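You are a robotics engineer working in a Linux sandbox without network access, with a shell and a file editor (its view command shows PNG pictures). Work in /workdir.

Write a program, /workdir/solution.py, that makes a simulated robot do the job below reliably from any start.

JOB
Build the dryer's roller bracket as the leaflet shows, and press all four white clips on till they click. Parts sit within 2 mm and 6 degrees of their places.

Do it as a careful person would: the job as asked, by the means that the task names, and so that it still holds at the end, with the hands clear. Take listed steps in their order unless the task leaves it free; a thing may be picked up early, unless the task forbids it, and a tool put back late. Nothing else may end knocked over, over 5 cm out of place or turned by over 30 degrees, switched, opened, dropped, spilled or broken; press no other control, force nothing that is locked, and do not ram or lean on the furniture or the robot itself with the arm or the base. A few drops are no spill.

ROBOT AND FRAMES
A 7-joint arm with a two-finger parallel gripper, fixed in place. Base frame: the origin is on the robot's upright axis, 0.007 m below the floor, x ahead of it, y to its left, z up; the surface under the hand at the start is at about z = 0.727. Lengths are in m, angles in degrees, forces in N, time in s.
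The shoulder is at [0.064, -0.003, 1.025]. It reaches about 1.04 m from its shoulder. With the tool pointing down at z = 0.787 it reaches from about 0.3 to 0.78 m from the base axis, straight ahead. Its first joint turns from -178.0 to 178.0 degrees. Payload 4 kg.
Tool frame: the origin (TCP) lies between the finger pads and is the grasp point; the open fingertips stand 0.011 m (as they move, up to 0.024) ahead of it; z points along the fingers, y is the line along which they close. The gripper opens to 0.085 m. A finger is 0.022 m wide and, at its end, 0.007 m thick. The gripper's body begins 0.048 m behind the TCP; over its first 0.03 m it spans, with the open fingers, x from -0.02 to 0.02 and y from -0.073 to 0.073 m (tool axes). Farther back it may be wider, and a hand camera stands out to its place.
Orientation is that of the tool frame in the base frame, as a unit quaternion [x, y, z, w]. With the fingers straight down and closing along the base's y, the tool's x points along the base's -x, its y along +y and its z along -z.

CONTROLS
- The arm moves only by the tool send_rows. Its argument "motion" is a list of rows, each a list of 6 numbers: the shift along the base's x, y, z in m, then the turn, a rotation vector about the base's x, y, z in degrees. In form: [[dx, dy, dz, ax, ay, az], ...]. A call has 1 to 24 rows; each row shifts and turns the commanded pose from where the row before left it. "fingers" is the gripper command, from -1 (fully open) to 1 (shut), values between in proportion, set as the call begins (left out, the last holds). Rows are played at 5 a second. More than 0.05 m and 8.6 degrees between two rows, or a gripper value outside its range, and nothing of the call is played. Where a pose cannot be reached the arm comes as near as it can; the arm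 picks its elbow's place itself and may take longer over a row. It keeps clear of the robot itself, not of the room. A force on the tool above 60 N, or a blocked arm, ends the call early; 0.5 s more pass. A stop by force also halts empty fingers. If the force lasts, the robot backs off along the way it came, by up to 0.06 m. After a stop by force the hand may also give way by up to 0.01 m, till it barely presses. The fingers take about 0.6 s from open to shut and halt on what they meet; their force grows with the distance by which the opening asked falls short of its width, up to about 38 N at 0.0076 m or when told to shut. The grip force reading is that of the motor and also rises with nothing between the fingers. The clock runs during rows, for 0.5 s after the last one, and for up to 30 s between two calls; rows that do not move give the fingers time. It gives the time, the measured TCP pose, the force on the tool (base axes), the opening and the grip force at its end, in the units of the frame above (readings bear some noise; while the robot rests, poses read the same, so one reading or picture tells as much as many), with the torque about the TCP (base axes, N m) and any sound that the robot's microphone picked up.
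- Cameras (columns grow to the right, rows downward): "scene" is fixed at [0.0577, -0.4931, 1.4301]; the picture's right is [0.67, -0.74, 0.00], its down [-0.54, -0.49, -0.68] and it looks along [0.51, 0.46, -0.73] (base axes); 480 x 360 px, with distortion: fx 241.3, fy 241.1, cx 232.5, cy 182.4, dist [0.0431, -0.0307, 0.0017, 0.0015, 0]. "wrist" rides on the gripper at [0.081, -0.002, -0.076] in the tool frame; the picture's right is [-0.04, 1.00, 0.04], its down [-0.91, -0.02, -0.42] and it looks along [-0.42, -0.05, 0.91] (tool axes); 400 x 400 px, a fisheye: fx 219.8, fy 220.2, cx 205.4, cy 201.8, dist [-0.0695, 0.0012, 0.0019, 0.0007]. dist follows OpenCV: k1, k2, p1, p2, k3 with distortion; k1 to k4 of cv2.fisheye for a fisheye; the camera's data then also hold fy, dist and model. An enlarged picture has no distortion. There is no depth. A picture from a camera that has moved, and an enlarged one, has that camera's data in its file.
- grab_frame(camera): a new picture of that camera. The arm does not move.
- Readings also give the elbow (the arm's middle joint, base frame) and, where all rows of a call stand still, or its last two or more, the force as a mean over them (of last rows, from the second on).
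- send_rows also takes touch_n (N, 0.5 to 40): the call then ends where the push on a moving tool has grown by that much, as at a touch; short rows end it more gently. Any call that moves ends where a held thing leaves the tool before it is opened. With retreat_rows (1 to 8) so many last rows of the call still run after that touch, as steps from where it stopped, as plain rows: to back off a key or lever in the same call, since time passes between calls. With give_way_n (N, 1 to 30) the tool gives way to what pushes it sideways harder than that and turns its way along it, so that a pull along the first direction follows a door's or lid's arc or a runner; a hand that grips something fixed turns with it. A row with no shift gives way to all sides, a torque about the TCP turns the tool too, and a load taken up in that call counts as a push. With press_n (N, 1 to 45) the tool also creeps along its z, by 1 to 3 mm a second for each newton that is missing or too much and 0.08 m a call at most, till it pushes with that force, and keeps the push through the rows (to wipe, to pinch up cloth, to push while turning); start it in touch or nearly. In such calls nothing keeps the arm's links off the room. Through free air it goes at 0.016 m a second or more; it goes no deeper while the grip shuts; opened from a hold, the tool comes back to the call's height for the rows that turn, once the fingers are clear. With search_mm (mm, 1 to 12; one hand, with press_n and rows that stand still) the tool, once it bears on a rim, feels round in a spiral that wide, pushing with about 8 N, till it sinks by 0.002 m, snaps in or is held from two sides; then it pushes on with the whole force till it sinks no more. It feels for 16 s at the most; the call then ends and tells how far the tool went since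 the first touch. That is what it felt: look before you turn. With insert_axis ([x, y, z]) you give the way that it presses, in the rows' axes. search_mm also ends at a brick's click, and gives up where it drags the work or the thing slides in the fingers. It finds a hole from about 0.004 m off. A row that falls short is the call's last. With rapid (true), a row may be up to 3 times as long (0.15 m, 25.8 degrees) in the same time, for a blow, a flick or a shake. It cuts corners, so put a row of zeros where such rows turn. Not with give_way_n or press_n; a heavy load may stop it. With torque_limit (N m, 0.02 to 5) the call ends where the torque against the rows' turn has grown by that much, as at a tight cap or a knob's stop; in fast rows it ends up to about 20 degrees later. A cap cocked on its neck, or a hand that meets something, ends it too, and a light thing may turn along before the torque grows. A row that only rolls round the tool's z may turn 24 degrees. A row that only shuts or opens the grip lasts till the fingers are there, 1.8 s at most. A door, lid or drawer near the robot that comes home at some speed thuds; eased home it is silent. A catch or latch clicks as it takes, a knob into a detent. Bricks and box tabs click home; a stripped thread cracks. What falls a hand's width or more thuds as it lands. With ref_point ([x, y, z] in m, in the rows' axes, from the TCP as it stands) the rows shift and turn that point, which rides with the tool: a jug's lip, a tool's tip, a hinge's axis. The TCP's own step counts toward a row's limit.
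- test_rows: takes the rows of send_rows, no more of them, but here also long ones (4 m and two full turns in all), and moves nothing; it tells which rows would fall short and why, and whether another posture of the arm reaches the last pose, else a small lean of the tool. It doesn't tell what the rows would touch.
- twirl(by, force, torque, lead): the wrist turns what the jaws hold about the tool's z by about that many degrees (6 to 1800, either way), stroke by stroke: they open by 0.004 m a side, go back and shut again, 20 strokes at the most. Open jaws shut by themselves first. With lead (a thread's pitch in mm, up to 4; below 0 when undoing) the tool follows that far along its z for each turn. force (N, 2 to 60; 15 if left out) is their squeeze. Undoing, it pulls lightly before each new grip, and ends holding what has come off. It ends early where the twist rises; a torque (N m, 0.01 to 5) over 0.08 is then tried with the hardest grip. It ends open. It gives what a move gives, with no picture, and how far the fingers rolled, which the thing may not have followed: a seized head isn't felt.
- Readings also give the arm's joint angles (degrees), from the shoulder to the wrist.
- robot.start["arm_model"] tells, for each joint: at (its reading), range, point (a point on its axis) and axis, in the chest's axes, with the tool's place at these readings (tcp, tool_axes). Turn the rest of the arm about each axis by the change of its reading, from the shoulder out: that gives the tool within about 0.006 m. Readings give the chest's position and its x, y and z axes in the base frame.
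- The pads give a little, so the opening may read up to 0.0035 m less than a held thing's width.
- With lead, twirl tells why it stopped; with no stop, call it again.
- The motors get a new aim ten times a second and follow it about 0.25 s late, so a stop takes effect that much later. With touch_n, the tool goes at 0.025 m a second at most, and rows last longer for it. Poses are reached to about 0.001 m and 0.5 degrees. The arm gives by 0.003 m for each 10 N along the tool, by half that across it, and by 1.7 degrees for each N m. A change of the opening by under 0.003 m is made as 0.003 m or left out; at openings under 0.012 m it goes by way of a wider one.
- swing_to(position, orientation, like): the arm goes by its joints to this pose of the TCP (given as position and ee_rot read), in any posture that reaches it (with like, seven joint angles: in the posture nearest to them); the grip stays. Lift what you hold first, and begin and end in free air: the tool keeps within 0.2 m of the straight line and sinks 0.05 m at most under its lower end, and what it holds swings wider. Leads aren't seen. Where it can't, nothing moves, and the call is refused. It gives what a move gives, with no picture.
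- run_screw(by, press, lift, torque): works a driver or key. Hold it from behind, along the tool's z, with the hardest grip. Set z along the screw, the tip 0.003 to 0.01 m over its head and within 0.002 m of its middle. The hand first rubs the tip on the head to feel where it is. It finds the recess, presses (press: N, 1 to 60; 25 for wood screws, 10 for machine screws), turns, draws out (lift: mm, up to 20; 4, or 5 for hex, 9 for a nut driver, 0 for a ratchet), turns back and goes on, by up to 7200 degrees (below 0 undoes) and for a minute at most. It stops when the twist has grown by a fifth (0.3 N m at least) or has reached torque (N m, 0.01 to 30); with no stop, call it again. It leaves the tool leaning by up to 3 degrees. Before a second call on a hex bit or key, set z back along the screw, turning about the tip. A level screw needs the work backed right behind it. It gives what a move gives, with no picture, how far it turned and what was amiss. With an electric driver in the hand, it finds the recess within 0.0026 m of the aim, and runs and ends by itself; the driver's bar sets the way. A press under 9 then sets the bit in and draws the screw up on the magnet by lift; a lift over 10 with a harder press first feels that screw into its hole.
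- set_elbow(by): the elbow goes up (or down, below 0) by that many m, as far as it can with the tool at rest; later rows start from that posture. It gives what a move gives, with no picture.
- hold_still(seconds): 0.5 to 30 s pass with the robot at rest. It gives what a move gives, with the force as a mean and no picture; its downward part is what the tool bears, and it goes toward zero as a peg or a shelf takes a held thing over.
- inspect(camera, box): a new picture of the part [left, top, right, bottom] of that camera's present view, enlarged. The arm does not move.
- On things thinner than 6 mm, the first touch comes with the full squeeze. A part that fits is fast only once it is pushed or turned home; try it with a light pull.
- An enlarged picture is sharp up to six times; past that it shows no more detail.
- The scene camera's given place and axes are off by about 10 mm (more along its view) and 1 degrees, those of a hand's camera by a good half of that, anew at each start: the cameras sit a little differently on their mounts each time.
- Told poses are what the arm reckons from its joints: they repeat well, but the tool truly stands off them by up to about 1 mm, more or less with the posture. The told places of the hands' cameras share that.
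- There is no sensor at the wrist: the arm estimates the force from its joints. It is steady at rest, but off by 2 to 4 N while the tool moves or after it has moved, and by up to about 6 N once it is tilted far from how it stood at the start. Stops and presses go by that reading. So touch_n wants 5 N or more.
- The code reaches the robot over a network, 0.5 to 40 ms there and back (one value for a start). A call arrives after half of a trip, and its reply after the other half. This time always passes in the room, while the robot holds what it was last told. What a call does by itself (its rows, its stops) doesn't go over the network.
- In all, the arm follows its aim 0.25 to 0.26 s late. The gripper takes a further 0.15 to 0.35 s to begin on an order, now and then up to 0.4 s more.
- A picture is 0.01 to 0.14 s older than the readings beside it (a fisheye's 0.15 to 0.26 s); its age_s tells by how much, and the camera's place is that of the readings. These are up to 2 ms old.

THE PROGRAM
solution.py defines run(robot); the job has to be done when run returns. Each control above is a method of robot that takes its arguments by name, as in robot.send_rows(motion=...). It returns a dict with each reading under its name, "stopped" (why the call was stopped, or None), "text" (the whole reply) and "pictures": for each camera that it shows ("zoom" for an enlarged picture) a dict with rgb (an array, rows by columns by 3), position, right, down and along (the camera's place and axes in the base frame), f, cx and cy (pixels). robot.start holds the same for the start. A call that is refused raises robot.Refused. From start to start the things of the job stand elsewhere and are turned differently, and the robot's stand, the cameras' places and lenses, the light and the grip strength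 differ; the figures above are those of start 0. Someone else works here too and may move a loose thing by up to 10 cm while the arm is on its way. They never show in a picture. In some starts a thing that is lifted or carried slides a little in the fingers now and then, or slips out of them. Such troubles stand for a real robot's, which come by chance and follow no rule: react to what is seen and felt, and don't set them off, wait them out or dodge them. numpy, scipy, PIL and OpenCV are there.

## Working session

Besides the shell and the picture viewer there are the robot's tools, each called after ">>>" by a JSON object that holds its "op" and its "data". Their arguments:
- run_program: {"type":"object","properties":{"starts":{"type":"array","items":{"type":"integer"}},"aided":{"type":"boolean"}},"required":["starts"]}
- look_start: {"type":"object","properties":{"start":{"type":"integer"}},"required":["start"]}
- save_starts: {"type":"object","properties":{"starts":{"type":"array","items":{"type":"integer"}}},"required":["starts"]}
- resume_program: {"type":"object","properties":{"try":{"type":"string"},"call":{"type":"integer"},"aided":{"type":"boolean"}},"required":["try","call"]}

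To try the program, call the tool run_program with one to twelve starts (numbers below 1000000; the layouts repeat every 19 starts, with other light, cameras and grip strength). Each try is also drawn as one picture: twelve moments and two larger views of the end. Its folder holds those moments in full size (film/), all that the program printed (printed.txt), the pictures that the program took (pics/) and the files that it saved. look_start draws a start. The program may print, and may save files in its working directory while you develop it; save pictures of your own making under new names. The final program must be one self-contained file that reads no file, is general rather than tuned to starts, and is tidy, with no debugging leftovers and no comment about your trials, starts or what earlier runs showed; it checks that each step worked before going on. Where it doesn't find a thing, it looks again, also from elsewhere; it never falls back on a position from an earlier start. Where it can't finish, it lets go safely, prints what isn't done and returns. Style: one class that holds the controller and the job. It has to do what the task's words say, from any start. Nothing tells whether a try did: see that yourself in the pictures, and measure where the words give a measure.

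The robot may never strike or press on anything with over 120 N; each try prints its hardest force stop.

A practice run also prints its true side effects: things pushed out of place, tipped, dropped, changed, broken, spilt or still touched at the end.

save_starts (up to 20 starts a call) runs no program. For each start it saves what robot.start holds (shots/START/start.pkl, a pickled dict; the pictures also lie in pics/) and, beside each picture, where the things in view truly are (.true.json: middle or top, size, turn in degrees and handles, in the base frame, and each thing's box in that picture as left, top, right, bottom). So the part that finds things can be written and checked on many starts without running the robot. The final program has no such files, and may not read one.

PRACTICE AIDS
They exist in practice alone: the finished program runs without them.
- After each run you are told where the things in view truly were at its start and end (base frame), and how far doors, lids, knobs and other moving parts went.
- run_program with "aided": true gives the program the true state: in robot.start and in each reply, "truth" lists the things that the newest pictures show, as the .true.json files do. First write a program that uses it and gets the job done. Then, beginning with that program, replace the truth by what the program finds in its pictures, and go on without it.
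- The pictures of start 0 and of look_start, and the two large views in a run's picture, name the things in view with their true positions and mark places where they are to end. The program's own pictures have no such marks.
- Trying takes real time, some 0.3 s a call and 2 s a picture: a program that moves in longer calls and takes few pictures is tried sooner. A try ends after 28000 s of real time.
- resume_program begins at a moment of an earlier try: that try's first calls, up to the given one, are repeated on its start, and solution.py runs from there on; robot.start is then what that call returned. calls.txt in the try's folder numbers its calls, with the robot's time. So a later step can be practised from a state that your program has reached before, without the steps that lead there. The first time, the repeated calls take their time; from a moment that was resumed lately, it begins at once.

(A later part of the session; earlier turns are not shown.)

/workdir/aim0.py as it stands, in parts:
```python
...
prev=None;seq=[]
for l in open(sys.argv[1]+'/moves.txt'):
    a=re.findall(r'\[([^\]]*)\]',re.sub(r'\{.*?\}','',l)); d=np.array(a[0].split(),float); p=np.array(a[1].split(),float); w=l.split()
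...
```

>>> {"op": "run_program", "data": {"starts": [0,5,8,13], "aided": true}}

```text
start 0: the program ran to its end; ended at 859 s after 531 calls; force stops 0; side effects: none; picture: runs/014_start0/film.png
truly, at the start (base frame, m): dryer roller bracket middle [0.695, 0.145, 0.773], turned -92.0 degrees; bronze bushing middle [0.458, 0.371, 0.733], turned -18.0 degrees; red fiber washer middle [0.535, 0.36, 0.75], turned 86.0 degrees; black drum roller middle [0.457, 0.5, 0.738], turned -71.0 degrees; red fiber washer middle [0.534, 0.426, 0.75], turned -88.0 degrees; bronze bushing middle [0.576, 0.04, 0.745], turned -29.0 degrees; red fiber washer middle [0.543, -0.048, 0.75], turned 85.0 degrees; black drum roller middle [0.6, -0.198, 0.75], turned -72.0 degrees; red fiber washer middle [0.543, -0.112, 0.75], turned 94.0 degrees; bronze bushing middle [0.594, 0.478, 0.745], turned 43.0 degrees; idler arm middle [0.547, 0.15, 0.765], turned 103.0 degrees; red fiber washer middle [0.536, 0.292, 0.75], turned -72.0 degrees; yellow idler pulley middle [0.466, 0.237, 0.737], turned 70.0 degrees; white retaining clip middle [0.601, 0.425, 0.75], turned -73.0 degrees; white retaining clip middle [0.61, -0.106, 0.75], turned -82.0 degrees; white retaining clip middle [0.529, 0.491, 0.75], turned -83.0 degrees
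truly, at the end (base frame, m): dryer roller bracket middle [0.696, 0.146, 0.773], turned -92.0 degrees; black drum roller middle [0.7, 0.265, 0.785], turned -75.0 degrees; red fiber washer middle [0.7, 0.265, 0.796], turned -107.0 degrees; red fiber washer middle [0.691, 0.027, 0.796], turned 81.0 degrees; black drum roller middle [0.691, 0.027, 0.785], turned -13.0 degrees; idler arm middle [0.684, 0.144, 0.789], turned -93.0 degrees; yellow idler pulley middle [0.683, 0.127, 0.788], turned 53.0 degrees; white retaining clip middle [0.695, 0.027, 0.802], turned -93.0 degrees; white retaining clip middle [0.704, 0.265, 0.802], turned -94.0 degrees; white retaining clip middle [0.689, 0.197, 0.779], turned -93.0 degrees; white retaining clip middle [0.686, 0.127, 0.801], turned -92.0 degrees; dryer parts board middle [0.651, 0.159, 0.741], turned -89.0 degrees; leaflet middle [0.926, -0.189, 0.86], turned -89.0 degrees; white guest towel middle [1.075, 0.237, 0.847], its own corners [[1.056, 0.285, 0.724], [1.069, 0.098, 0.823], [1.093, 0.144, 0.734], [1.077, 0.362, 0.742]], 17% lying open
built 859

start 5: the program ran to its end; ended at 924 s after 570 calls; force stops 0; side effects: none; picture: runs/014_start5/film.png
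truly, at the start (base frame, m): dryer roller bracket middle [0.765, 0.102, 0.771], turned -102.0 degrees; bronze bushing middle [0.668, 0.31, 0.742], turned -163.0 degrees; red fiber washer middle [0.616, 0.337, 0.748], turned 85.0 degrees; black drum roller middle [0.565, 0.521, 0.741], turned 166.0 degrees; red fiber washer middle [0.619, 0.402, 0.748], turned 95.0 degrees; bronze bushing middle [0.547, -0.032, 0.736], turned 32.0 degrees; red fiber washer middle [0.59, -0.08, 0.748], turned 100.0 degrees; black drum roller middle [0.661, -0.208, 0.747], turned -102.0 degrees; red fiber washer middle [0.584, -0.145, 0.748], turned -89.0 degrees; bronze bushing middle [0.66, 0.26, 0.742], turned 24.0 degrees; idler arm middle [0.614, 0.119, 0.762], turned 88.0 degrees; red fiber washer middle [0.61, 0.268, 0.748], turned 107.0 degrees; yellow idler pulley middle [0.524, 0.137, 0.735], turned -27.0 degrees; white retaining clip middle [0.688, 0.394, 0.747], turned -107.0 degrees; white retaining clip middle [0.652, -0.146, 0.747], turned -98.0 degrees; white retaining clip middle [0.621, 0.467, 0.747], turned -127.0 degrees
truly, at the end (base frame, m): dryer roller bracket middle [0.766, 0.102, 0.771], turned -102.0 degrees; red fiber washer middle [0.741, -0.016, 0.795], turned 62.0 degrees; black drum roller middle [0.742, -0.017, 0.783], turned 124.0 degrees; red fiber washer middle [0.79, 0.22, 0.795], turned 132.0 degrees; black drum roller middle [0.79, 0.221, 0.783], turned -69.0 degrees; idler arm middle [0.753, 0.101, 0.787], turned -102.0 degrees; yellow idler pulley middle [0.749, 0.085, 0.786], turned -69.0 degrees; white retaining clip middle [0.745, -0.018, 0.8], turned -102.0 degrees; white retaining clip middle [0.794, 0.22, 0.8], turned -102.0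 degrees; white retaining clip middle [0.762, 0.152, 0.777], turned 139.0 degrees; white retaining clip middle [0.753, 0.084, 0.799], turned -102.0 degrees; dryer parts board middle [0.717, 0.122, 0.739], turned -94.0 degrees; leaflet middle [0.94, -0.214, 0.857], turned -94.0 degrees; white guest towel middle [1.149, 0.184, 0.862], its own corners [[1.146, 0.3, 0.749], [1.129, 0.083, 0.742], [1.152, 0.067, 0.777], [1.171, 0.283, 0.771]], 11% lying open
built 924

start 8: the program ran to its end; ended at 853 s after 524 calls; force stops 0; side effects: none; picture: runs/014_start8/film.png
truly, at the start (base frame, m): dryer roller bracket middle [0.711, 0.038, 0.769], turned -88.0 degrees; bronze bushing middle [0.474, 0.272, 0.73], turned 106.0 degrees; red fiber washer middle [0.576, 0.229, 0.746], turned 94.0 degrees; black drum roller middle [0.579, 0.429, 0.741], turned 85.0 degrees; red fiber washer middle [0.574, 0.291, 0.746], turned 86.0 degrees; bronze bushing middle [0.46, 0.019, 0.73], turned -33.0 degrees; red fiber washer middle [0.576, -0.166, 0.746], turned -89.0 degrees; black drum roller middle [0.622, -0.318, 0.746], turned -27.0 degrees; red fiber washer middle [0.577, -0.227, 0.746], turned -117.0 degrees; bronze bushing middle [0.613, 0.374, 0.741], turned -45.0 degrees; idler arm middle [0.585, 0.045, 0.76], turned 92.0 degrees; red fiber washer middle [0.575, 0.164, 0.746], turned -101.0 degrees; yellow idler pulley middle [0.518, -0.047, 0.734], turned 106.0 degrees; white retaining clip middle [0.639, 0.288, 0.746], turned -103.0 degrees; white retaining clip middle [0.64, -0.225, 0.746], turned -86.0 degrees; white retaining clip middle [0.571, 0.356, 0.746], turned -64.0 degrees
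truly, at the end (base frame, m): dryer roller bracket middle [0.712, 0.038, 0.769], turned -88.0 degrees; red fiber washer middle [0.716, -0.077, 0.791], turned 50.0 degrees; black drum roller middle [0.716, -0.076, 0.78], turned 12.0 degrees; red fiber washer middle [0.708, 0.154, 0.791], turned 71.0 degrees; black drum roller middle [0.707, 0.153, 0.78], turned 65.0 degrees; idler arm middle [0.7, 0.035, 0.784], turned -88.0 degrees; yellow idler pulley middle [0.7, 0.019, 0.782], turned 110.0 degrees; white retaining clip middle [0.702, 0.087, 0.774], turned -88.0 degrees; white retaining clip middle [0.711, 0.153, 0.796], turned -89.0 degrees; white retaining clip middle [0.704, 0.02, 0.795], turned -88.0 degrees; white retaining clip middle [0.719, -0.077, 0.796], turned -89.0 degrees; dryer parts board middle [0.684, 0.031, 0.738], turned -90.0 degrees; leaflet middle [0.949, -0.303, 0.857], turned -87.0 degrees; white guest towel middle [1.111, 0.119, 0.9], its own corners [[1.099, 0.228, 0.784], [1.101, 0.01, 0.783], [1.125, 0.009, 0.812], [1.12, 0.226, 0.811]], 11% lying open
built 853

start 13: the program ran to its end; ended at 794 s after 469 calls; force stops 0; side effects: dr clip3 is still touched; picture: runs/014_start13/film.png
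truly, at the start (base frame, m): dryer roller bracket middle [0.758, 0.189, 0.773], turned 114.0 degrees; bronze bushing middle [0.487, 0.381, 0.734], turned -148.0 degrees; red fiber washer middle [0.549, 0.302, 0.75], turned -72.0 degrees; black drum roller middle [0.473, 0.233, 0.739], turned 157.0 degrees; red fiber washer middle [0.544, 0.363, 0.75], turned 77.0 degrees; bronze bushing middle [0.541, 0.107, 0.745], turned 59.0 degrees; red fiber washer middle [0.579, -0.094, 0.75], turned -90.0 degrees; black drum roller middle [0.638, -0.238, 0.75], turned -26.0 degrees; red fiber washer middle [0.584, -0.155, 0.75], turned 114.0 degrees; bronze bushing middle [0.566, 0.514, 0.734], turned -30.0 degrees; idler arm middle [0.588, 0.133, 0.764], turned 86.0 degrees; red fiber washer middle [0.553, 0.235, 0.75], turned 92.0 degrees; yellow idler pulley middle [0.497, -0.055, 0.738], turned 94.0 degrees; white retaining clip middle [0.608, 0.366, 0.75], turned -79.0 degrees; white retaining clip middle [0.649, -0.147, 0.75], turned -86.0 degrees; white retaining clip middle [0.535, 0.425, 0.75], turned -92.0 degrees
truly, at the end (base frame, m): dryer roller bracket middle [0.758, 0.189, 0.773], turned 114.0 degrees; red fiber washer middle [0.805, 0.083, 0.795], turned -95.0 degrees; black drum roller middle [0.805, 0.083, 0.783], turned 136.0 degrees; red fiber washer middle [0.711, 0.294, 0.795], turned 69.0 degrees; black drum roller middle [0.712, 0.294, 0.783], turned 60.0 degrees; idler arm middle [0.767, 0.196, 0.788], turned 114.0 degrees; yellow idler pulley middle [0.76, 0.21, 0.786], turned 133.0 degrees; white retaining clip middle [0.807, 0.08, 0.801], turned -150.0 degrees; white retaining clip middle [0.649, -0.147, 0.75], turned -86.0 degrees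; white retaining clip middle [0.536, 0.425, 0.75], turned -92.0 degrees; white retaining clip middle [0.75, 0.137, 0.829], turned -130.0 degrees; dryer parts board middle [0.673, 0.112, 0.741], turned -86.0 degrees; white guest towel middle [1.09, 0.212, 0.855], its own corners [[1.058, 0.262, 0.728], [1.102, 0.081, 0.824], [1.116, 0.121, 0.748], [1.092, 0.338, 0.757]], 16% lying open; leaflet middle [0.959, -0.203, 0.861], turned -88.0 degrees
12 RuntimeError('post not seen')
```

```bash
cd /workdir && cat > summ.py <<'E'
"""summ.py GLOB : anomalies of each run, and statistics over all"""
import re,sys,glob,numpy as np
S={}
for r in sorted(glob.glob('runs/'+sys.argv[1])):
    out=[];last=None;snaps=[]
    for l in open(r+'/log.txt'):
        m=re.match(r'\[(\d+) \d+s p(-?\d+)\] (.*)',l)
        if not m:
            if 'Error' in l and not l.startswith(' '): out.append(l.strip())
            continue
        t=re.sub(r'\[ ','[',re.sub(' +',' ',m[3])); w=t.split(); n=[float(x) for x in re.findall(r'-?\d+\.?\d*',t)]; bad=False
        if w[0]=='=====': bad=t==last; last=t; t=re.sub(r"[=(),'\d.]",'',t)+'AGAIN'
        elif 'NONE' in t or w[0].isupper(): bad=True
        elif w[0] in('hover','held','seated','post','free'):
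            S.setdefault(w[0]+' '+w[1],[]).append(n[:5])
            bad=(n[0]<.5 and w[0]!='free') or (w[0]=='held' and abs(n[1])>.9) or (w[0]=='post' and (n[4]>.9 or max(map(abs,n[1:4]))>3)) or (w[0]=='seated' and abs(n[3])>1.5 and w[1]!='clip')
        elif w[0]=='feel': bad=n[0]>1 or n[3]>1.2
        elif w[0]=='lowered': bad='False' in t or n[2]>1.8
        elif w[0]=='plan': bad=n[0]>12
        elif w[0]=='press' and 'None' not in t: snaps.append(round(n[5]))
        if bad: out.append(f"{m[1]}/p{m[2]} {t}")
    for l in open(r+'/moves.txt'):
        m=re.search(r"\] (\[['\"].*)",l)
        if m and 'heard: snap' not in l: out.append('MV '+' '.join(l.split()[:2])[:24]+' '+m[1][2:60])
    print('##',r[5:],'snaps',snaps,*['\n  '+o[:110] for o in out[:int(sys.argv[2]) if len(sys.argv)>2 else 12]])
if len(sys.argv)>3:
    for k in sorted(S):
        a=np.array(S[k]); print(k,len(a),'score %.2f/%.2f'%(a[:,0].min(),np.median(a[:,0])),*['%.2f±%.2f'%(c.mean(),c.std()) for c in a.T[1:]])
E
python3 summ.py '014_*' 14 s; grep press runs/014_start5/log.txt | head -12 | cut -d']' -f2- | sed 's/  */ /g'
```

```text
## 014_start0 snaps [32, 32, 33, 18] 
  140/p46 SLID arm 0.83 [-0.57 0.45 -1.23] [0.3 -0.2 0. ] 
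  239/p71 held roller 0.88 [-1.31 -0.09 0.03] [0. 0. 0.] 
  239/p71 SLID roller 0.91 [-1.28 -0.07 0.21] [0.1 0.2 -0. ] 
  262/p77 SLID roller 0.92 [0.17 -0.17 0.69] [-0.1 0.3 0. ] 
  288/p83 feel 1.0 [0.18 -0.13 1.35] [0.3, -1.0, -0.4] 
  289/p83 feel 2.0 [0.18 -0.03 0.95] [-0.4, -0.4, -0.7] 
  309/p89 held washer 0.6 [-1.15 -0.01 0.01] [0. 0. 0.] 
  309/p89 SLID washer 0.8 [0.32 0.04 2.56] [0.3 0.6 0. ] 
  315/p89 feel 1.0 [0.32 0.26 5.88] [-3.2, -2.1, 8.2] 
  316/p89 feel 2.0 [0.72 0.66 6.08] [-0.3, -0.9, 7.3] 
  324/p90 feel 1.0 [0.28 0.22 5.78] [-1.3, -2.4, 8.9] 
  325/p90 feel 2.0 [0.78 0.52 5.78] [-0.4, -2.4, 8.5] 
  333/p91 feel 1.0 [0.49 -0.1 5.87] [-3.6, -2.8, 8.9] 
  334/p91 feel 2.0 [0.79 0.2 5.87] [-1.5, -0.6, 7.7]
## 014_start13 snaps [] 
  234/p71 SLID roller 0.86 [0.27 0.38 0.62] [-0.1 0.7 0. ] 
  257/p77 SLID roller 0.85 [0.04 0.27 0.7 ] [-0.1 0.8 0. ] 
  288/p84 seated pulley 0.49 [0.03 0.26 0.02] [0. 0. 0.] 
  306/p89 feel 1.0 [-0.01 -0.22 3.52] [-1.1, -0.3, 3.7] 
  307/p89 feel 2.0 [-0.11 -0.12 3.52] [-1.0, -0.6, 4.0] 
  314/p90 feel 1.0 [0.16 0.17 3.33] [-3.0, 1.4, 4.3] 
  315/p90 feel 2.0 [0.06 0.17 3.43] [-2.5, 1.6, 4.5] 
  322/p91 feel 1.0 [0.17 -0.13 3.43] [-2.1, 0.5, 4.1] 
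  323/p91 feel 2.0 [0.17 -0.23 3.43] [-1.5, 1.1, 3.4] 
  347/p97 feel 1.0 [0.41 -0.21 3.54] [-1.3, 0.7, 4.4] 
  348/p97 feel 2.0 [0.61 -0.61 3.54] [-1.1, 1.0, 3.5] 
  355/p98 feel 1.0 [0.25 0.15 3.84] [-1.4, 0.7, 4.7] 
  356/p98 feel 2.0 [0.25 0.05 3.84] [-2.5, 0.8, 4.5] 
  364/p99 feel 1.0 [0.64 0.37 3.64] [-1.9, 0.5, 4.3]
## 014_start5 snaps [30, 18, 26, 29] 
  319/p89 feel 1.0 [0.03 0.04 2.46] [-1.7, 1.1, 2.7] 
  320/p89 feel 2.0 [-0.77 0.14 2.26] [-3.3, 1.4, 5.2] 
  325/p90 feel 1.0 [0.04 0. 2.16] [-0.1, 1.3, 2.9] 
  326/p90 feel 2.0 [-1.16 -0.4 2.26] [-0.4, 1.8, 2.8] 
  334/p91 feel 1.0 [-0.01 -0.03 2.16] [2.0, -0.2, 2.9] 
  335/p91 feel 2.0 [-0.91 0.27 2.26] [1.4, -1.7, 3.2] 
  359/p97 feel 1.0 [0.03 -0.16 2.67] [-1.0, 0.6, 4.4] 
  360/p97 feel 2.0 [-0.47 -0.16 2.77] [-0.4, 0.7, 4.0] 
  365/p98 feel 1.0 [0.24 -0.12 2.76] [-1.2, 0.4, 3.2] 
  366/p98 feel 2.0 [-0.56 -0.02 2.66] [-1.4, 0.4, 3.8] 
  372/p99 feel 1.0 [0.19 -0.4 2.75] [-0.5, 0.5, 3.3] 
  373/p99 feel 2.0 [-0.51 -0.3 2.75] [0.5, 1.0, 3.9] 
  378/p100 seated washer 0.32 [-0.19 -0.23 1.75] [0. 0. 0.] 
  378/p100 HUNG washer 0.71 [-1.21 -0.84 1.37] [0.7 -6.2 101.4]
## 014_start8 snaps [25, 33, 21, 27] 
  267/p79 hover pulley 0.08 [-0.14 0.01 0.32] miss 0.22 
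  267/p79  pulley stud AGAIN 
  269/p80 examine pulley NONE 
  271/p81  pulley stud AGAIN 
  314/p92 feel 1.0 [0.48 -0.06 3.01] [-0.2, 1.1, 3.8] 
  315/p92 feel 2.0 [-0.02 0.24 3.21] [-0.2, 0.1, 4.0] 
  321/p93 feel 1.0 [0.3 -0.51 3.21] [-1.2, 0.5, 3.3] 
  322/p93 feel 2.0 [-0.3 -0.31 3.21] [-0.4, -0.2, 2.8] 
  327/p94 feel 1.0 [0.31 -0.98 3.2 ] [-0.2, 0.9, 2.1] 
  328/p94 feel 2.0 [-0.49 -0.08 3.2 ] [-2.2, 1.1, 3.6] 
  352/p100 feel 1.0 [0.83 0.05 3.57] [-1.2, 1.9, 4.1] 
  353/p100 feel 2.0 [0.33 0.35 3.57] [-0.8, 1.4, 4.7] 
  359/p101 feel 1.0 [0.38 -0.18 3.26] [0.7, -0.7, 4.7] 
  360/p101 feel 2.0 [0.08 -0.08 3.26] [-1.3, 1.5, 4.5]
free arm 4 score 0.75/0.79 -0.24±0.29 0.09±0.37 -0.46±0.48 0.02±0.19
free bushing 12 score 0.78/0.87 -0.23±0.41 0.12±0.20 -0.35±0.48 -0.14±0.75
free clip 16 score 0.63/0.69 -0.05±0.98 0.06±0.19 0.08±1.17 0.34±0.37
free pulley 4 score 0.72/0.76 1.51±0.28 0.34±0.29 1.24±0.11 0.12±0.31
free roller 8 score 0.85/0.91 -0.06±0.47 0.11±0.20 0.31±0.38 -0.01±0.15
free washer 37 score 0.76/0.81 -0.41±0.49 -0.00±0.24 -0.38±0.79 -0.18±0.81
held arm 4 score 0.62/0.75 0.08±0.27 0.04±0.33 -0.00±0.01 -0.10±0.24
held bushing 12 score 0.75/0.83 0.03±0.31 0.12±0.17 -0.00±0.01 0.00±0.00
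held clip 16 score 0.61/0.68 -0.02±0.52 -0.01±0.19 0.00±0.01 0.00±0.00
held pulley 4 score 0.56/0.71 0.08±0.14 0.24±0.21 0.00±0.00 0.00±0.00
held roller 8 score 0.56/0.84 -0.15±0.48 0.11±0.19 0.01±0.01 0.00±0.00
held washer 37 score 0.60/0.78 -0.06±0.27 -0.01±0.22 -0.00±0.01 0.00±0.00
hover arm 4 score 0.67/0.83 -0.05±0.05 -0.39±0.35 0.55±0.58 0.47±0.17
hover bushing 12 score 0.84/0.93 -0.01±0.02 -0.02±0.14 -0.69±0.57 0.23±0.13
hover clip 16 score 0.47/0.72 -0.00±0.01 -0.05±0.12 -0.41±0.40 0.20±0.15
hover pulley 5 score 0.08/0.76 0.11±0.18 -0.12±0.18 0.44±0.90 0.16±0.13
hover roller 8 score 0.74/0.85 0.10±0.24 -0.06±0.31 -0.16±0.33 0.17±0.11
hover washer 22 score 0.68/0.90 0.00±0.01 -0.01±0.11 -0.04±0.51 0.16±0.10
post first 24 score 0.35/0.82 -0.02±0.76 -0.22±0.61 0.28±1.53 0.37±0.71
post pivot 11 score 0.77/0.88 -0.11±0.28 -0.02±0.36 0.43±0.73 0.29±0.24
post second 20 score 0.64/0.85 0.33±0.71 0.09±0.40 0.08±0.37 0.13±0.09
post stop 4 score 0.75/0.80 -0.09±0.30 -0.10±0.26 -0.69±0.86 0.37±0.22
post stud 11 score 0.87/0.91 -0.49±0.48 0.01±0.48 0.30±0.41 0.15±0.09
seated arm 8 score 0.67/0.78 -0.06±0.12 -0.01±0.31 0.24±0.47 0.00±0.00
seated bushing 12 score 0.80/0.91 -0.05±0.15 -0.13±0.38 0.17±0.50 0.00±0.00
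seated clip 26 score 0.23/0.75 -0.03±0.12 0.06±0.18 0.67±0.69 0.00±0.00
seated pulley 4 score 0.49/0.67 0.17±0.09 0.04±0.13 0.52±0.42 0.00±0.00
seated roller 8 score 0.74/0.87 0.02±0.26 0.15±0.21 0.81±0.40 0.00±0.00
seated washer 21 score 0.32/0.86 -0.09±0.13 -0.06±0.30 0.33±0.56 0.00±0.00
 press [ 0.34 0.14 -2.18] [-0.2, 1.6, 2.1] None
 press [ 0.54 0.24 -2.38] [-1.3, 1.2, 5.3] None
 press [ 0.54 0.24 -2.48] [-1.1, 0.9, 7.0] None
 press [ 0.54 0.24 -2.58] [-2.6, 0.3, 10.2] None
 press [ 0.64 0.14 -2.68] [-3.7, 0.0, 13.3] None
 press [ 0.54 0.24 -2.58] [-3.5, -0.5, 16.1] None
 press [ 0.44 0.14 -2.58] [-4.9, -0.1, 18.9] None
 press [ 0.44 0.24 -2.68] [-5.0, -0.9, 21.7] None
 press [ 0.34 0.24 -2.68] [-4.1, -1.4, 24.7] None
 press [ 0.34 0.24 -2.78] [-4.8, -0.9, 27.7] None
 press [ 0.04 0.04 -3.88] [-4.8, -1.8, 29.8] snap
 press [-0.44 0.16 -2.48] [1.5, 1.6, 1.5] None
```

```bash
cd /workdir && wc -l src/*.py dbg.py && cat src/a_head.py src/b_const.py src/f_ctrl.py
```

```text
   16 src/a_head.py
   57 src/b_const.py
  346 src/c_geom.py
   80 src/d_shapes.py
   71 src/e_detect.py
  201 src/f_ctrl.py
  160 src/g_find.py
  171 src/h_pick.py
  129 src/i_place.py
   40 dbg.py
 1271 total
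"""Builds the dryer's roller bracket as its leaflet shows.

The wrist camera is first calibrated against a washer. The parts are then found in
plan views of the table, measured from close by fitting their edges, measured once
more in the hand, lowered onto their posts and checked there.

Lengths are in mm and angles in degrees. Poses are 4 x 4 matrices.
"""
from types import SimpleNamespace

import cv2
import numpy as np
from scipy import ndimage
from scipy.optimize import least_squares
from scipy.spatial.transform import Rotation

UP = np.array([0.0, 0.0, 1.0])
STILL = [0.0] * 6
EDGE_STEP = 1.2  # the change of contrast per pixel that counts as half an edge
FOUND, SURE = 0.45, 0.7  # shares of a model's outline that a picture has to show

MAT_HEIGHT_GUESS = 735.0
TRAVEL_HEIGHT = 88.0  # of the fingertips above the mat
FULL_OPENING = 85.0
FINGER_HALF_WIDTH = 11.0
FINGERTIPS = ((0, 13, 26, 43, 58, 72, 85), (24.0, 24.1, 23.7, 21.9, 19.2, 15.5, 10.8))  # opening: reach

# The kit's measures, to be multiplied by the scale that calibration finds.
MAT_THICKNESS = 12.0
MAT_LENGTH = 791.3
MAT_RIM = 4.0
PLATE_HEIGHT = 20.6
BRACKET_HALF = np.array([165.0, 55.0])
TIP_LENGTH = 9.2

# For each part: how high it is laid out on its peg, a radius at which its colour shows,
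# its width in the grip, how far above its foot the fingertips then are, and the turn
# after which it looks the same again (0 if it is round).
PARTS = dict(
    arm=SimpleNamespace(radius=88.0, height=36.0, peg=8.0, face=11.0, width=12.0, bite=5.5, period=360),
    roller=SimpleNamespace(radius=29.0, height=22.0, peg=0.0, face=25.0, width=58.0, bite=5.0, period=0),
    pulley=SimpleNamespace(radius=24.5, height=20.0, peg=0.0, face=22.5, width=49.0, bite=3.0, period=0),
    washer=SimpleNamespace(radius=13.5, height=2.4, peg=10.0, face=10.5, width=27.0, bite=-3.0, period=0),
    clip=SimpleNamespace(radius=17.0, height=6.0, peg=8.0, face=6.8, width=26.2, bite=0.0, period=120),
    bushing=SimpleNamespace(radius=10.5, height=12.0, peg=0.0, face=8.8, width=21.0, bite=2.0, period=0))

# Places on the bracket, whose y points to its flange, and heights of foot and shoulder.
POSTS = {
    "first shaft": SimpleNamespace(x=-122, y=0, foot=20.6, shoulder=60.6, radius=5.95, tip=4.15),
    "second shaft": SimpleNamespace(x=122, y=0, foot=20.6, shoulder=60.6, radius=5.95, tip=4.15),
    "pivot": SimpleNamespace(x=-52, y=-12, foot=20.6, shoulder=36.8, radius=5.95, tip=4.15),
    "stop pin": SimpleNamespace(x=62, y=-12, foot=20.6, shoulder=32.9, radius=7.95, tip=2.95),
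    "stud": SimpleNamespace(x=20, y=-12, foot=36.2, shoulder=59.5, radius=5.95, tip=4.15)}

# The leaflet's steps: the part, where it goes, and the height of its foot there.
STEPS = (
    ("bushing", "first shaft", 20.6), ("bushing", "second shaft", 20.6), ("bushing", "pivot", 20.6),
    ("arm", "stud", 32.7),
    ("washer", "first shaft", 32.6), ("washer", "second shaft", 32.6), ("washer", "stud", 36.2),
    ("roller", "first shaft", 35.0), ("roller", "second shaft", 35.0),
    ("pulley", "stud", 38.6),
    ("washer", "first shaft", 57.0), ("washer", "second shaft", 57.0),
    ("clip", "first shaft", 60.7), ("clip", "second shaft", 60.7), ("clip", "pivot", 36.9), ("clip", "stud", 59.6))

# Roll and lean of the hand, and where the washer then lies in the tool's frame.
CALIBRATION_VIEWS = (
    (0, 0, (50, 0, 150)), (0, 0, (0, 0, 80)), (-100, 0, (0, 0, 80)), (100, 0, (0, 0, 80)),
    (1, 0, (80, 0, 80)), (0, 0, (30, 60, 80)), (0, 0, (30, -60, 80)), (0, 28, (0, 0, 90)),
    (0, -18, (0, 0, 85)))

# Places to look down on, in the mat's frame, whose y points away from the robot.
NEAR_SURVEY = [(x, -170) for x in (-400, -200, 0, 200, 380)] + [(x, 30) for x in (340, 160, -20, -200, -390)]
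FAR_SURVEY = [(-100, 210), (-350, 210), (-580, 30), (-580, -170)] + [(x, -350) for x in (-400, -180, 40, 260, 480)]

# ---------------------------------------------------------------- the job

class BracketBuilder:
    """Drives the arm and builds the bracket."""

    def __init__(self, robot):
        self.robot = robot
        self.reading = self.hand = None
        self.note(robot.start)
        self.aim = self.hand  # the commanded pose
        self.mount = np.eye(4)
        self.lens = make_view(robot.start["pictures"]["wrist"], self.mount)
        self.camera = np.linalg.inv(self.hand) @ self.lens.told
        model = robot.start["arm_model"]
        joints = np.array(model["point"]) * 1000
        self.shoulder = np.array(robot.start["chest position"]) * 1000 + (*joints[0, :2], joints[1, 2])
        self.arm_length = norm(joints[3] - joints[1]) + norm(joints[5] - joints[3])
        self.hand_length = norm(np.array(model["tcp"]) * 1000 - joints[5])
        self.scale = 1.0
        self.kit = make_kit(self.scale)
        self.mat = SimpleNamespace(pose=pose_at(MAT_HEIGHT_GUESS * UP), length=0.0, width=0.0)
        self.bracket = None
        self.fixtures = np.zeros((0, 3))  # points on the pegs and rails
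        self.loose = []  # the parts that lie about
        self.lost_at = None  # where the hand was when a part slipped out of it
        self.done = []  # the steps whose parts were seen seated

    # ------------------------------------------------------------ moving

    def note(self, reply):
        self.reading = reply
        self.hand = pose_at(np.array(reply["position"]) * 1000)
        self.hand[:3, :3] = Rotation.from_quat(reply["ee_rot"]).as_matrix()
        return reply

    @property
    def opening(self):
        return self.reading["opening"] * 1000

    @property
    def level(self):
        return self.mat.pose[2, 3]

    def bearing(self, point):
        return heading(point - self.shoulder)

    def slack(self, hand):
        """How much farther the arm could stretch at this pose."""
        return self.arm_length - norm(carry(hand, -self.hand_length * UP) - self.shoulder)

    def send(self, rows, opening=None, **options):
        """Plays rows of shifts and turns; tells whether they ran to their end."""
        if opening is not None:
            options["fingers"] = float(np.clip(1 - 2 * opening / FULL_OPENING, -1, 1))
        rows = np.array(rows, float)
        for row in rows:
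            self.aim = pose_at(self.aim[:3, 3] + row[:3], turn=row[3:]) @ shifted(self.aim, -self.aim[:3, 3])
        for first in range(0, len(rows), 24):
            motion = rows[first:first + 24] / (1000, 1000, 1000, 1, 1, 1)
            if self.note(self.robot.send_rows(motion=motion.tolist(), **options))["stopped"]:
                self.aim = self.hand
                return False
        return True

    def trim_aim(self):
        """Corrects the record of the commanded pose by a reading in free air, which scatters round it."""
        error = (self.hand - self.aim)[:3, 3]
        share = 0.3 if norm(error) < 1.5 else 1.0
        self.aim = (pose_at(self.aim[:3, 3] + share * error, turn=share * turn_between(self.aim, self.hand))
                    @ shifted(self.aim, -self.aim[:3, 3]))

    def rows_between(self, start, goal, pace):
        """Rows along a straight line that never wind the wrist through its stop."""
        ends = []
        for pose in (start, goal):
            bearing = self.bearing(pose[:3, 3])
            ends.append(bearing + wrap(heading(pose[:3, 1]) + 90 - bearing))
        roll = ends[1] - ends[0]
        lean = turn_between(start, pose_at(yaw=-roll) @ goal)
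        shift = goal[:3, 3] - start[:3, 3]
        count = int(max(norm(shift) / pace, (abs(roll) + norm(lean)) / 8.4)) + 1
        turns = [pose_at(yaw=roll * share) @ pose_at(turn=lean * share) for share in np.linspace(0, 1, count + 1)]
        return [np.r_[shift / count, turn_between(a, b)] for a, b in zip(turns, turns[1:])]

    def move(self, *goals, pace=35.0, rest=1, **options):
        rows = [row for start, goal in zip((self.aim,) + goals, goals)
                for row in self.rows_between(start, goal, pace)]
        return self.send(rows + [STILL] * rest, **options)

    def raised(self, hand):
        """The pose lifted, if need be, till the fingers pass over everything on the mat."""
        lowest = carry(hand, [(side, 0, 24) for side in (-FINGER_HALF_WIDTH, FINGER_HALF_WIDTH)])[:, 2].min()
        return shifted(hand, max(self.level + TRAVEL_HEIGHT - lowest, 0) * UP)

    def travel(self, goal, **options):
        """Goes up, across and down to a pose, and comes to rest there."""
        for _ in range(3):
            stops = [self.raised(pose) for pose in (self.aim, goal)
                     if self.raised(pose)[2, 3] > pose[2, 3] + 3 and apart(self.aim, goal) > 5]
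            if self.move(*stops, goal, rest=5, **options):
                self.trim_aim()
                if norm((goal - self.hand)[:3, 3]) < 2:
                    return
            elif "left the tool" in self.reading["text"]:
                self.lost_at = self.hand[:3, 3]
            else:
                raise RuntimeError("the arm is blocked: " + self.reading["stopped"])

    def swing(self, goal):
        """Goes to a pose in free air with the elbow up and the wrist unwound."""
        bearing = self.bearing(goal[:3, 3])
        like = [bearing, 30, 0, 80, 0, 60, wrap(heading(goal[:3, 1]) + 90 - bearing)]
        self.note(self.robot.swing_to(position=(goal[:3, 3] / 1000).tolist(), like=like,
                                      orientation=Rotation.from_matrix(goal[:3, :3]).as_quat().tolist()))
        self.send([STILL] * 3)
        self.aim = self.hand

    # ------------------------------------------------------------ looking

    def above(self, point, distance, yaw, lean):
        """The tool pose that has the camera straight above a point."""
        return hand_pose(point + distance * UP, yaw, lean, (self.camera @ self.mount)[:3, 3])

    def wide_view(self):
        return make_view(self.robot.grab_frame(camera="wrist")["pictures"]["wrist"], self.mount)

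    def close_view(self, point, radius):
        """An enlarged picture of what lies within `radius` of a point."""
        self.lens.pose = self.hand @ self.camera @ self.mount
        size = np.array(self.lens.rgb.shape[1::-1])
        half = int(np.clip(self.lens.focal[0] * np.arctan2(radius, norm(point - self.lens.pose[:3, 3])), 33, 150))
        left, top = np.clip(project(self.lens, point) - half, 0, size - 2 * half).astype(int).tolist()
        reply = self.robot.inspect(camera="wrist", box=[left, top, left + 2 * half, top + 2 * half])
        return make_view(reply["pictures"]["zoom"], self.mount)

    def overview(self, bearing):
        """A wide picture of the table from high up, and its plan."""
        spot = np.r_[self.shoulder[:2], self.level] + 560 * direction(bearing)
        self.swing(self.above(spot, 440, bearing, 18))
        view = self.wide_view()
        return view, make_plan(view, pose_at(spot), 640, 2.0)

    def find_mat(self):
        """Finds the blue mat; returns the places of the red patches on it."""
        self.move(shifted(self.hand, max(self.level + 330 - self.hand[2, 3], 0) * UP), opening=FULL_OPENING)
        bearings = [0, -55, 55, -110, 110]
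        for _ in range(8):
            if not bearings:
                break
            bearing = bearings.pop(0)
            view, plan = self.overview(bearing)
            reds = [blob.pose[:3, 3] for blob in blobs(plan, is_red(plan.rgb)) if 16 < blob.width <= blob.length < 42]
            for mat in sorted(blobs(plan, ndimage.binary_opening(is_blue(plan.rgb), iterations=2)),
                              key=lambda blob: -blob.area)[:3]:
                washers = [red for red in reds if depth_in(mat, red) > 0]
                if mat.area < 50000 or not washers:
                    continue
                if abs(self.bearing(mat.pose[:3, 3]) - bearing) < 9:
                    self.mat = mat
                    return washers
                bearings.insert(0, self.bearing(mat.pose[:3, 3]))
                break
        raise RuntimeError("the mat with the parts was not found")

    def calibrate(self, washer):
        """Finds the camera's mount, the mat's height and the kit's scale from views of a washer."""
        bearing = self.bearing(washer)
        start = np.r_[np.zeros(6), washer + PARTS["washer"].peg * UP, 0.97]
        doubt = np.array([8, 8, 10, 0.8, 0.8, 0.8, 50, 50, 12, 0.04])
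        state, sightings = start, []

        def errors(values):
            parts = [(values - start) / doubt]
            for edges in sightings:
                edges.view.pose = edges.view.told @ pose_at(values[:3], turn=values[3:6])
                parts.append(edges.weight * edge_errors(edges, pose_at(values[6:9]), values[9]) / edges.per_mm)
            return np.concatenate(parts)

        for roll, lean, offset in CALIBRATION_VIEWS:
            goal = hand_pose(state[6:9], bearing + roll, lean, offset)
            if roll:
                self.swing(goal)
            else:
                self.move(goal, rest=5)
            edges = washer_edges(self.close_view(state[6:9], 24 if len(sightings) > 3 else 42), state[6:9], state[9])
            if edges is not None:
                sightings.append(edges)
                state = least_squares(errors, state, x_scale=doubt, loss="soft_l1", f_scale=0.3).x
                self.mount = pose_at(state[:3], turn=state[3:6])
            elif not sightings:
                return False
        self.trace("calibration", state, len(sightings), np.std(errors(state)[10:]))  # DEBUG
        if len(sightings) < len(CALIBRATION_VIEWS) - 1 or np.std(errors(state)[10:]) > 0.6:
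            self.mount = np.eye(4)
            return False
        self.scale = float(state[9])
        self.kit = make_kit(self.scale)
        self.mat.pose[2, 3] = state[8] - PARTS["washer"].peg * self.scale
        return True
```

```bash
cd /workdir && cat src/g_find.py
```

```text
    # ------------------------------------------------------------ finding

    def ground(self, points):
        """The height of the table, mat or plate under some points."""
        heights = self.level - MAT_THICKNESS * self.scale * (depth_in(self.mat, points) < -MAT_RIM)
        on_plate = np.all(np.abs(local(self.bracket, points)[..., :2]) < BRACKET_HALF * self.scale, axis=-1)
        return np.where(on_plate, self.level + PLATE_HEIGHT * self.scale, heights)

    def scenery(self, points):
        """How high the tub beside the mat and the leaflet behind it stand over some points."""
        x, y, _ = np.moveaxis(local(self.mat.pose, points), -1, 0)
        tub = 60.0 * ((x > self.mat.length / 2 + 26) & (y > -self.mat.width / 2 - 20))
        return np.maximum(tub, (x > 70) * np.clip(1.7 * (y - self.mat.width / 2 - 10), 0, 280))

    def middle(self, kind, pose):
        return carry(pose, PARTS[kind].height / 2 * self.scale * UP)

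    def seat(self, post, height):
        """The pose at a height on a post."""
        return self.bracket @ pose_at(np.array([POSTS[post].x, POSTS[post].y, height]) * self.scale)

    def mounted(self):
        """Shapes and poses of what is on the bracket."""
        return [(self.kit[kind], self.seat(post, height)) for kind, post, height in self.done]

    def identify(self, view, kind, point, radius, floors=(), sharp_views=()):
        """The part of this kind that a view shows within `radius` of a point, or None.

        It may stand on the ground, on its peg, or at one of the heights in `floors`.
        """
        shape, best = self.kit[kind], None
        floors = [*floors, self.ground(point) + PARTS[kind].peg * self.scale, self.ground(point)]
        floors = [z for index, z in enumerate(floors) if all(abs(z - other) > 3 for other in floors[:index])]
        for tipped in (False, True):
            poses = [shifted(stance, (*point[:2], z)) for z in floors[:1 if sharp_views else None]
                     for stance in stances(kind, self.scale, tipped)]
            if not poses or (best and best.score > SURE):
                break
            for match in search_shape(view, shape, poses, radius, 2.0 if radius > 100 else 0.7)[:6]:
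                fit = fit_shape(sharp_views or [view], shape, match.pose, freedom(kind, 3, 4, 4))
                if fit.score > (best.score + 0.03 * tipped if best else FOUND) \
                        and has_colour(view, kind, shape, fit.pose, self.scale):
                    best = SimpleNamespace(kind=kind, pose=fit.pose, score=fit.score, failures=0, stray=False)
        return best

    def spot(self, view, kind):
        """The parts of a kind in a view from above."""
        if kind == "arm":
            return [part for part in [self.identify(view, kind, view.pose[:3, 3], 130)] if part]
        size, places, found = PARTS[kind], [], []
        for floor in (size.peg, -MAT_THICKNESS):
            places += likely_places(view, kind, self.kit[kind], self.level + (floor + size.height) * self.scale)
        places = [point for _, point in sorted(places, key=lambda place: -place[0])]
        for index, point in enumerate(places):
            if all(norm((point - other)[:2]) > 12 for other in places[:index]) and not self.scenery(point) \
                    and in_picture(view, project(view, point + ring(0.7 * size.radius, 0))).all():
                found.append(self.identify(view, kind, point, 12))
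        return [part for part in found if part]

    def covers(self, kind, pose, part):
        """Whether a part's middle lies inside a thing, so that it can only be a detail of that."""
        x, y, _ = local(pose, self.middle(part.kind, part.pose)) / self.scale
        if kind == "arm":
            return abs(x + 17) < 70 and abs(y) < 14 and part.kind in ("arm", "bushing")
        return np.hypot(x, y) < 11

    def remember(self, parts):
        """Adds those parts to the loose ones that are neither known nor mounted."""
        for part in sorted(parts, key=lambda part: (part.kind != "arm", -part.score)):
            known = [(other.kind, other.pose) for other in self.loose]
            known += [(kind, self.seat(post, height)) for kind, post, height in self.done]
            if not any(self.covers(kind, pose, part) for kind, pose in known):
                self.loose.append(part)

    def look_down(self, point):
        """A view of the table around a point; None if the arm cannot get there."""
        goals = [self.above(point, 330, self.bearing(point), lean) for lean in (10, 25, 40)]
        goal = next((goal for goal in goals if self.slack(goal) > 20), None)
        if goal is None or norm(goal[:2, 3] - self.shoulder[:2]) < 260:
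            return None
        self.travel(goal)
        return self.close_view(point, 140)

    def measure_mat(self, views):
        """Takes the mat's place and size, and what stands on it, from views that cover it."""
        plan = make_plan(mosaic(views, self.mat.pose[:3, 3], 520, 1.5), self.mat.pose, 440, 1.0)
        blueness = excess(plan.rgb, 2, 0)
        blue = blueness > 0.5 * np.median(blueness[depth_in(self.mat, plan.points) > 0])
        mat = max(blobs(plan, ndimage.binary_opening(blue, iterations=2)), key=lambda blob: blob.area)
        self.trace("mat", mat.length, mat.width, "scale", self.scale * 330, mat.length / MAT_LENGTH * 330)  # DEBUG
        if abs(mat.length / MAT_LENGTH - self.scale) < 0.015:
            mat.pose = mat.pose @ pose_at(yaw=180 * (mat.pose[:3, 1] @ self.mat.pose[:3, 1] < 0))
            self.mat, self.scale = mat, mat.length / MAT_LENGTH
            self.kit = make_kit(self.scale)
        raised = ndimage.binary_opening((blueness < 0) & (depth_in(self.mat, plan.points) > 3), iterations=2)
        self.fixtures = plan.points[::3, ::3][raised[::3, ::3]] + 12 * UP

    def find_bracket(self, views):
        whole = mosaic(views, self.mat.pose[:3, 3] + 19 * self.scale * UP, 520, 1.5)
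        poses = [pose_at(self.mat.pose[:3, 3], yaw) for yaw in range(180)]
        fits = [fit_shape(views, self.kit["bracket"], match.pose @ pose_at(yaw=flip), (3, 3, 0.5, 0, 0, 2))
                for match in search_shape(whole, self.kit["bracket"], poses, 380, 2.0)[:3] for flip in (0, 180)]
        best = max(fits, key=lambda fit: fit.score)
        self.trace("bracket", best.pose[:3, 3], heading(best.pose[:3, 0]), np.array([f.score for f in fits]))  # DEBUG
        if best.score < 0.35:
            raise RuntimeError("the bracket was not found")
        self.bracket = best.pose

    def survey(self, places):
        """Looks the table over and finds the bracket and all loose parts anew."""
        views = [view for view in (self.look_down(carry(self.mat.pose, (x, y, 0))) for x, y in places) if view]
        self.measure_mat(views)
        self.find_bracket(views)
        start = carry(self.mat.pose, (0, 10 - self.mat.width / 2, 11 * self.scale))
        arm = self.identify(mosaic(views, start, 560, 1.5), "arm", start, 440, sharp_views=views)
        self.loose = []
        self.remember([arm] * bool(arm) + [part for view in views for kind in PARTS if kind != "arm"
                                           for part in self.spot(view, kind)])
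        for part in self.loose:
            if not PARTS[part.kind].peg:
                away = norm((self.fixtures - self.middle(part.kind, part.pose))[:, :2])
                self.fixtures = self.fixtures[away > PARTS[part.kind].radius + 0.5 * PARTS[part.kind].height]
        self.trace("loose", *[f"{p.kind[0]}{p.score * 100:.0f}" for p in self.loose])  # DEBUG

    def examine(self, part, yaw):
        """Looks straight down on a part from close; returns the view, or None if the part has gone."""
        size, point = PARTS[part.kind], self.middle(part.kind, part.pose)
        self.travel(min((self.raised(self.above(point, 0, turn, lean)) for lean in (0, 10, 20, 30)
                         for turn in (yaw, self.bearing(point))),
                        key=lambda hand: self.strain(hand) + abs(wrap(heading(hand[:3, 0]) - yaw)) / 10))
        view = self.close_view(point, size.radius + 22)
        seen = self.identify(view, part.kind, point, 20, [part.pose[2, 3]])
        self.mark(part.kind, seen, "examine")  # DEBUG
        if seen is None:
            return None
        part.pose, part.score = seen.pose, seen.score
        return view

    def post_view(self, name, hand, offset, radius):
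        """A view of a post from a camera that is `offset` from it, forward and to the left."""
        point = self.seat(name, POSTS[name].shoulder)[:3, 3]
        eye = point + pose_at(yaw=heading(hand[:3, 0]))[:3, :2] @ offset
        self.travel(self.raised(shifted(hand, eye - (hand @ self.camera @ self.mount)[:3, 3])))
        view = self.close_view(point, radius)
        view.screens = self.mounted() + [self.hand_screen()]
        return view

    def measure_post(self, name, hand):
        """Looks at a post from two sides and moves the bracket's pose onto it; tells whether it was seen."""
        shape, anchor = self.kit[name], local(self.bracket, self.seat(name, POSTS[name].shoulder + 4)[:3, 3])
        for forward, aside in ((35, 55), (5, 60)):
            views = [self.post_view(name, hand, (forward, side), 20) for side in (-aside, aside)]
            poses = [search_shape(view, shape, [self.bracket], 8, 0.25)[0].pose for view in views]
            fit = triangulate(views, shape, poses, anchor)
            self.mark(name, fit, "post", self.bracket, 2)  # DEBUG
            if fit.score > 0.35 and fit.miss < 1.2 and abs((fit.pose - self.bracket)[2, 3]) < 3:
                self.bracket = fit.pose
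                return True
        return False
```

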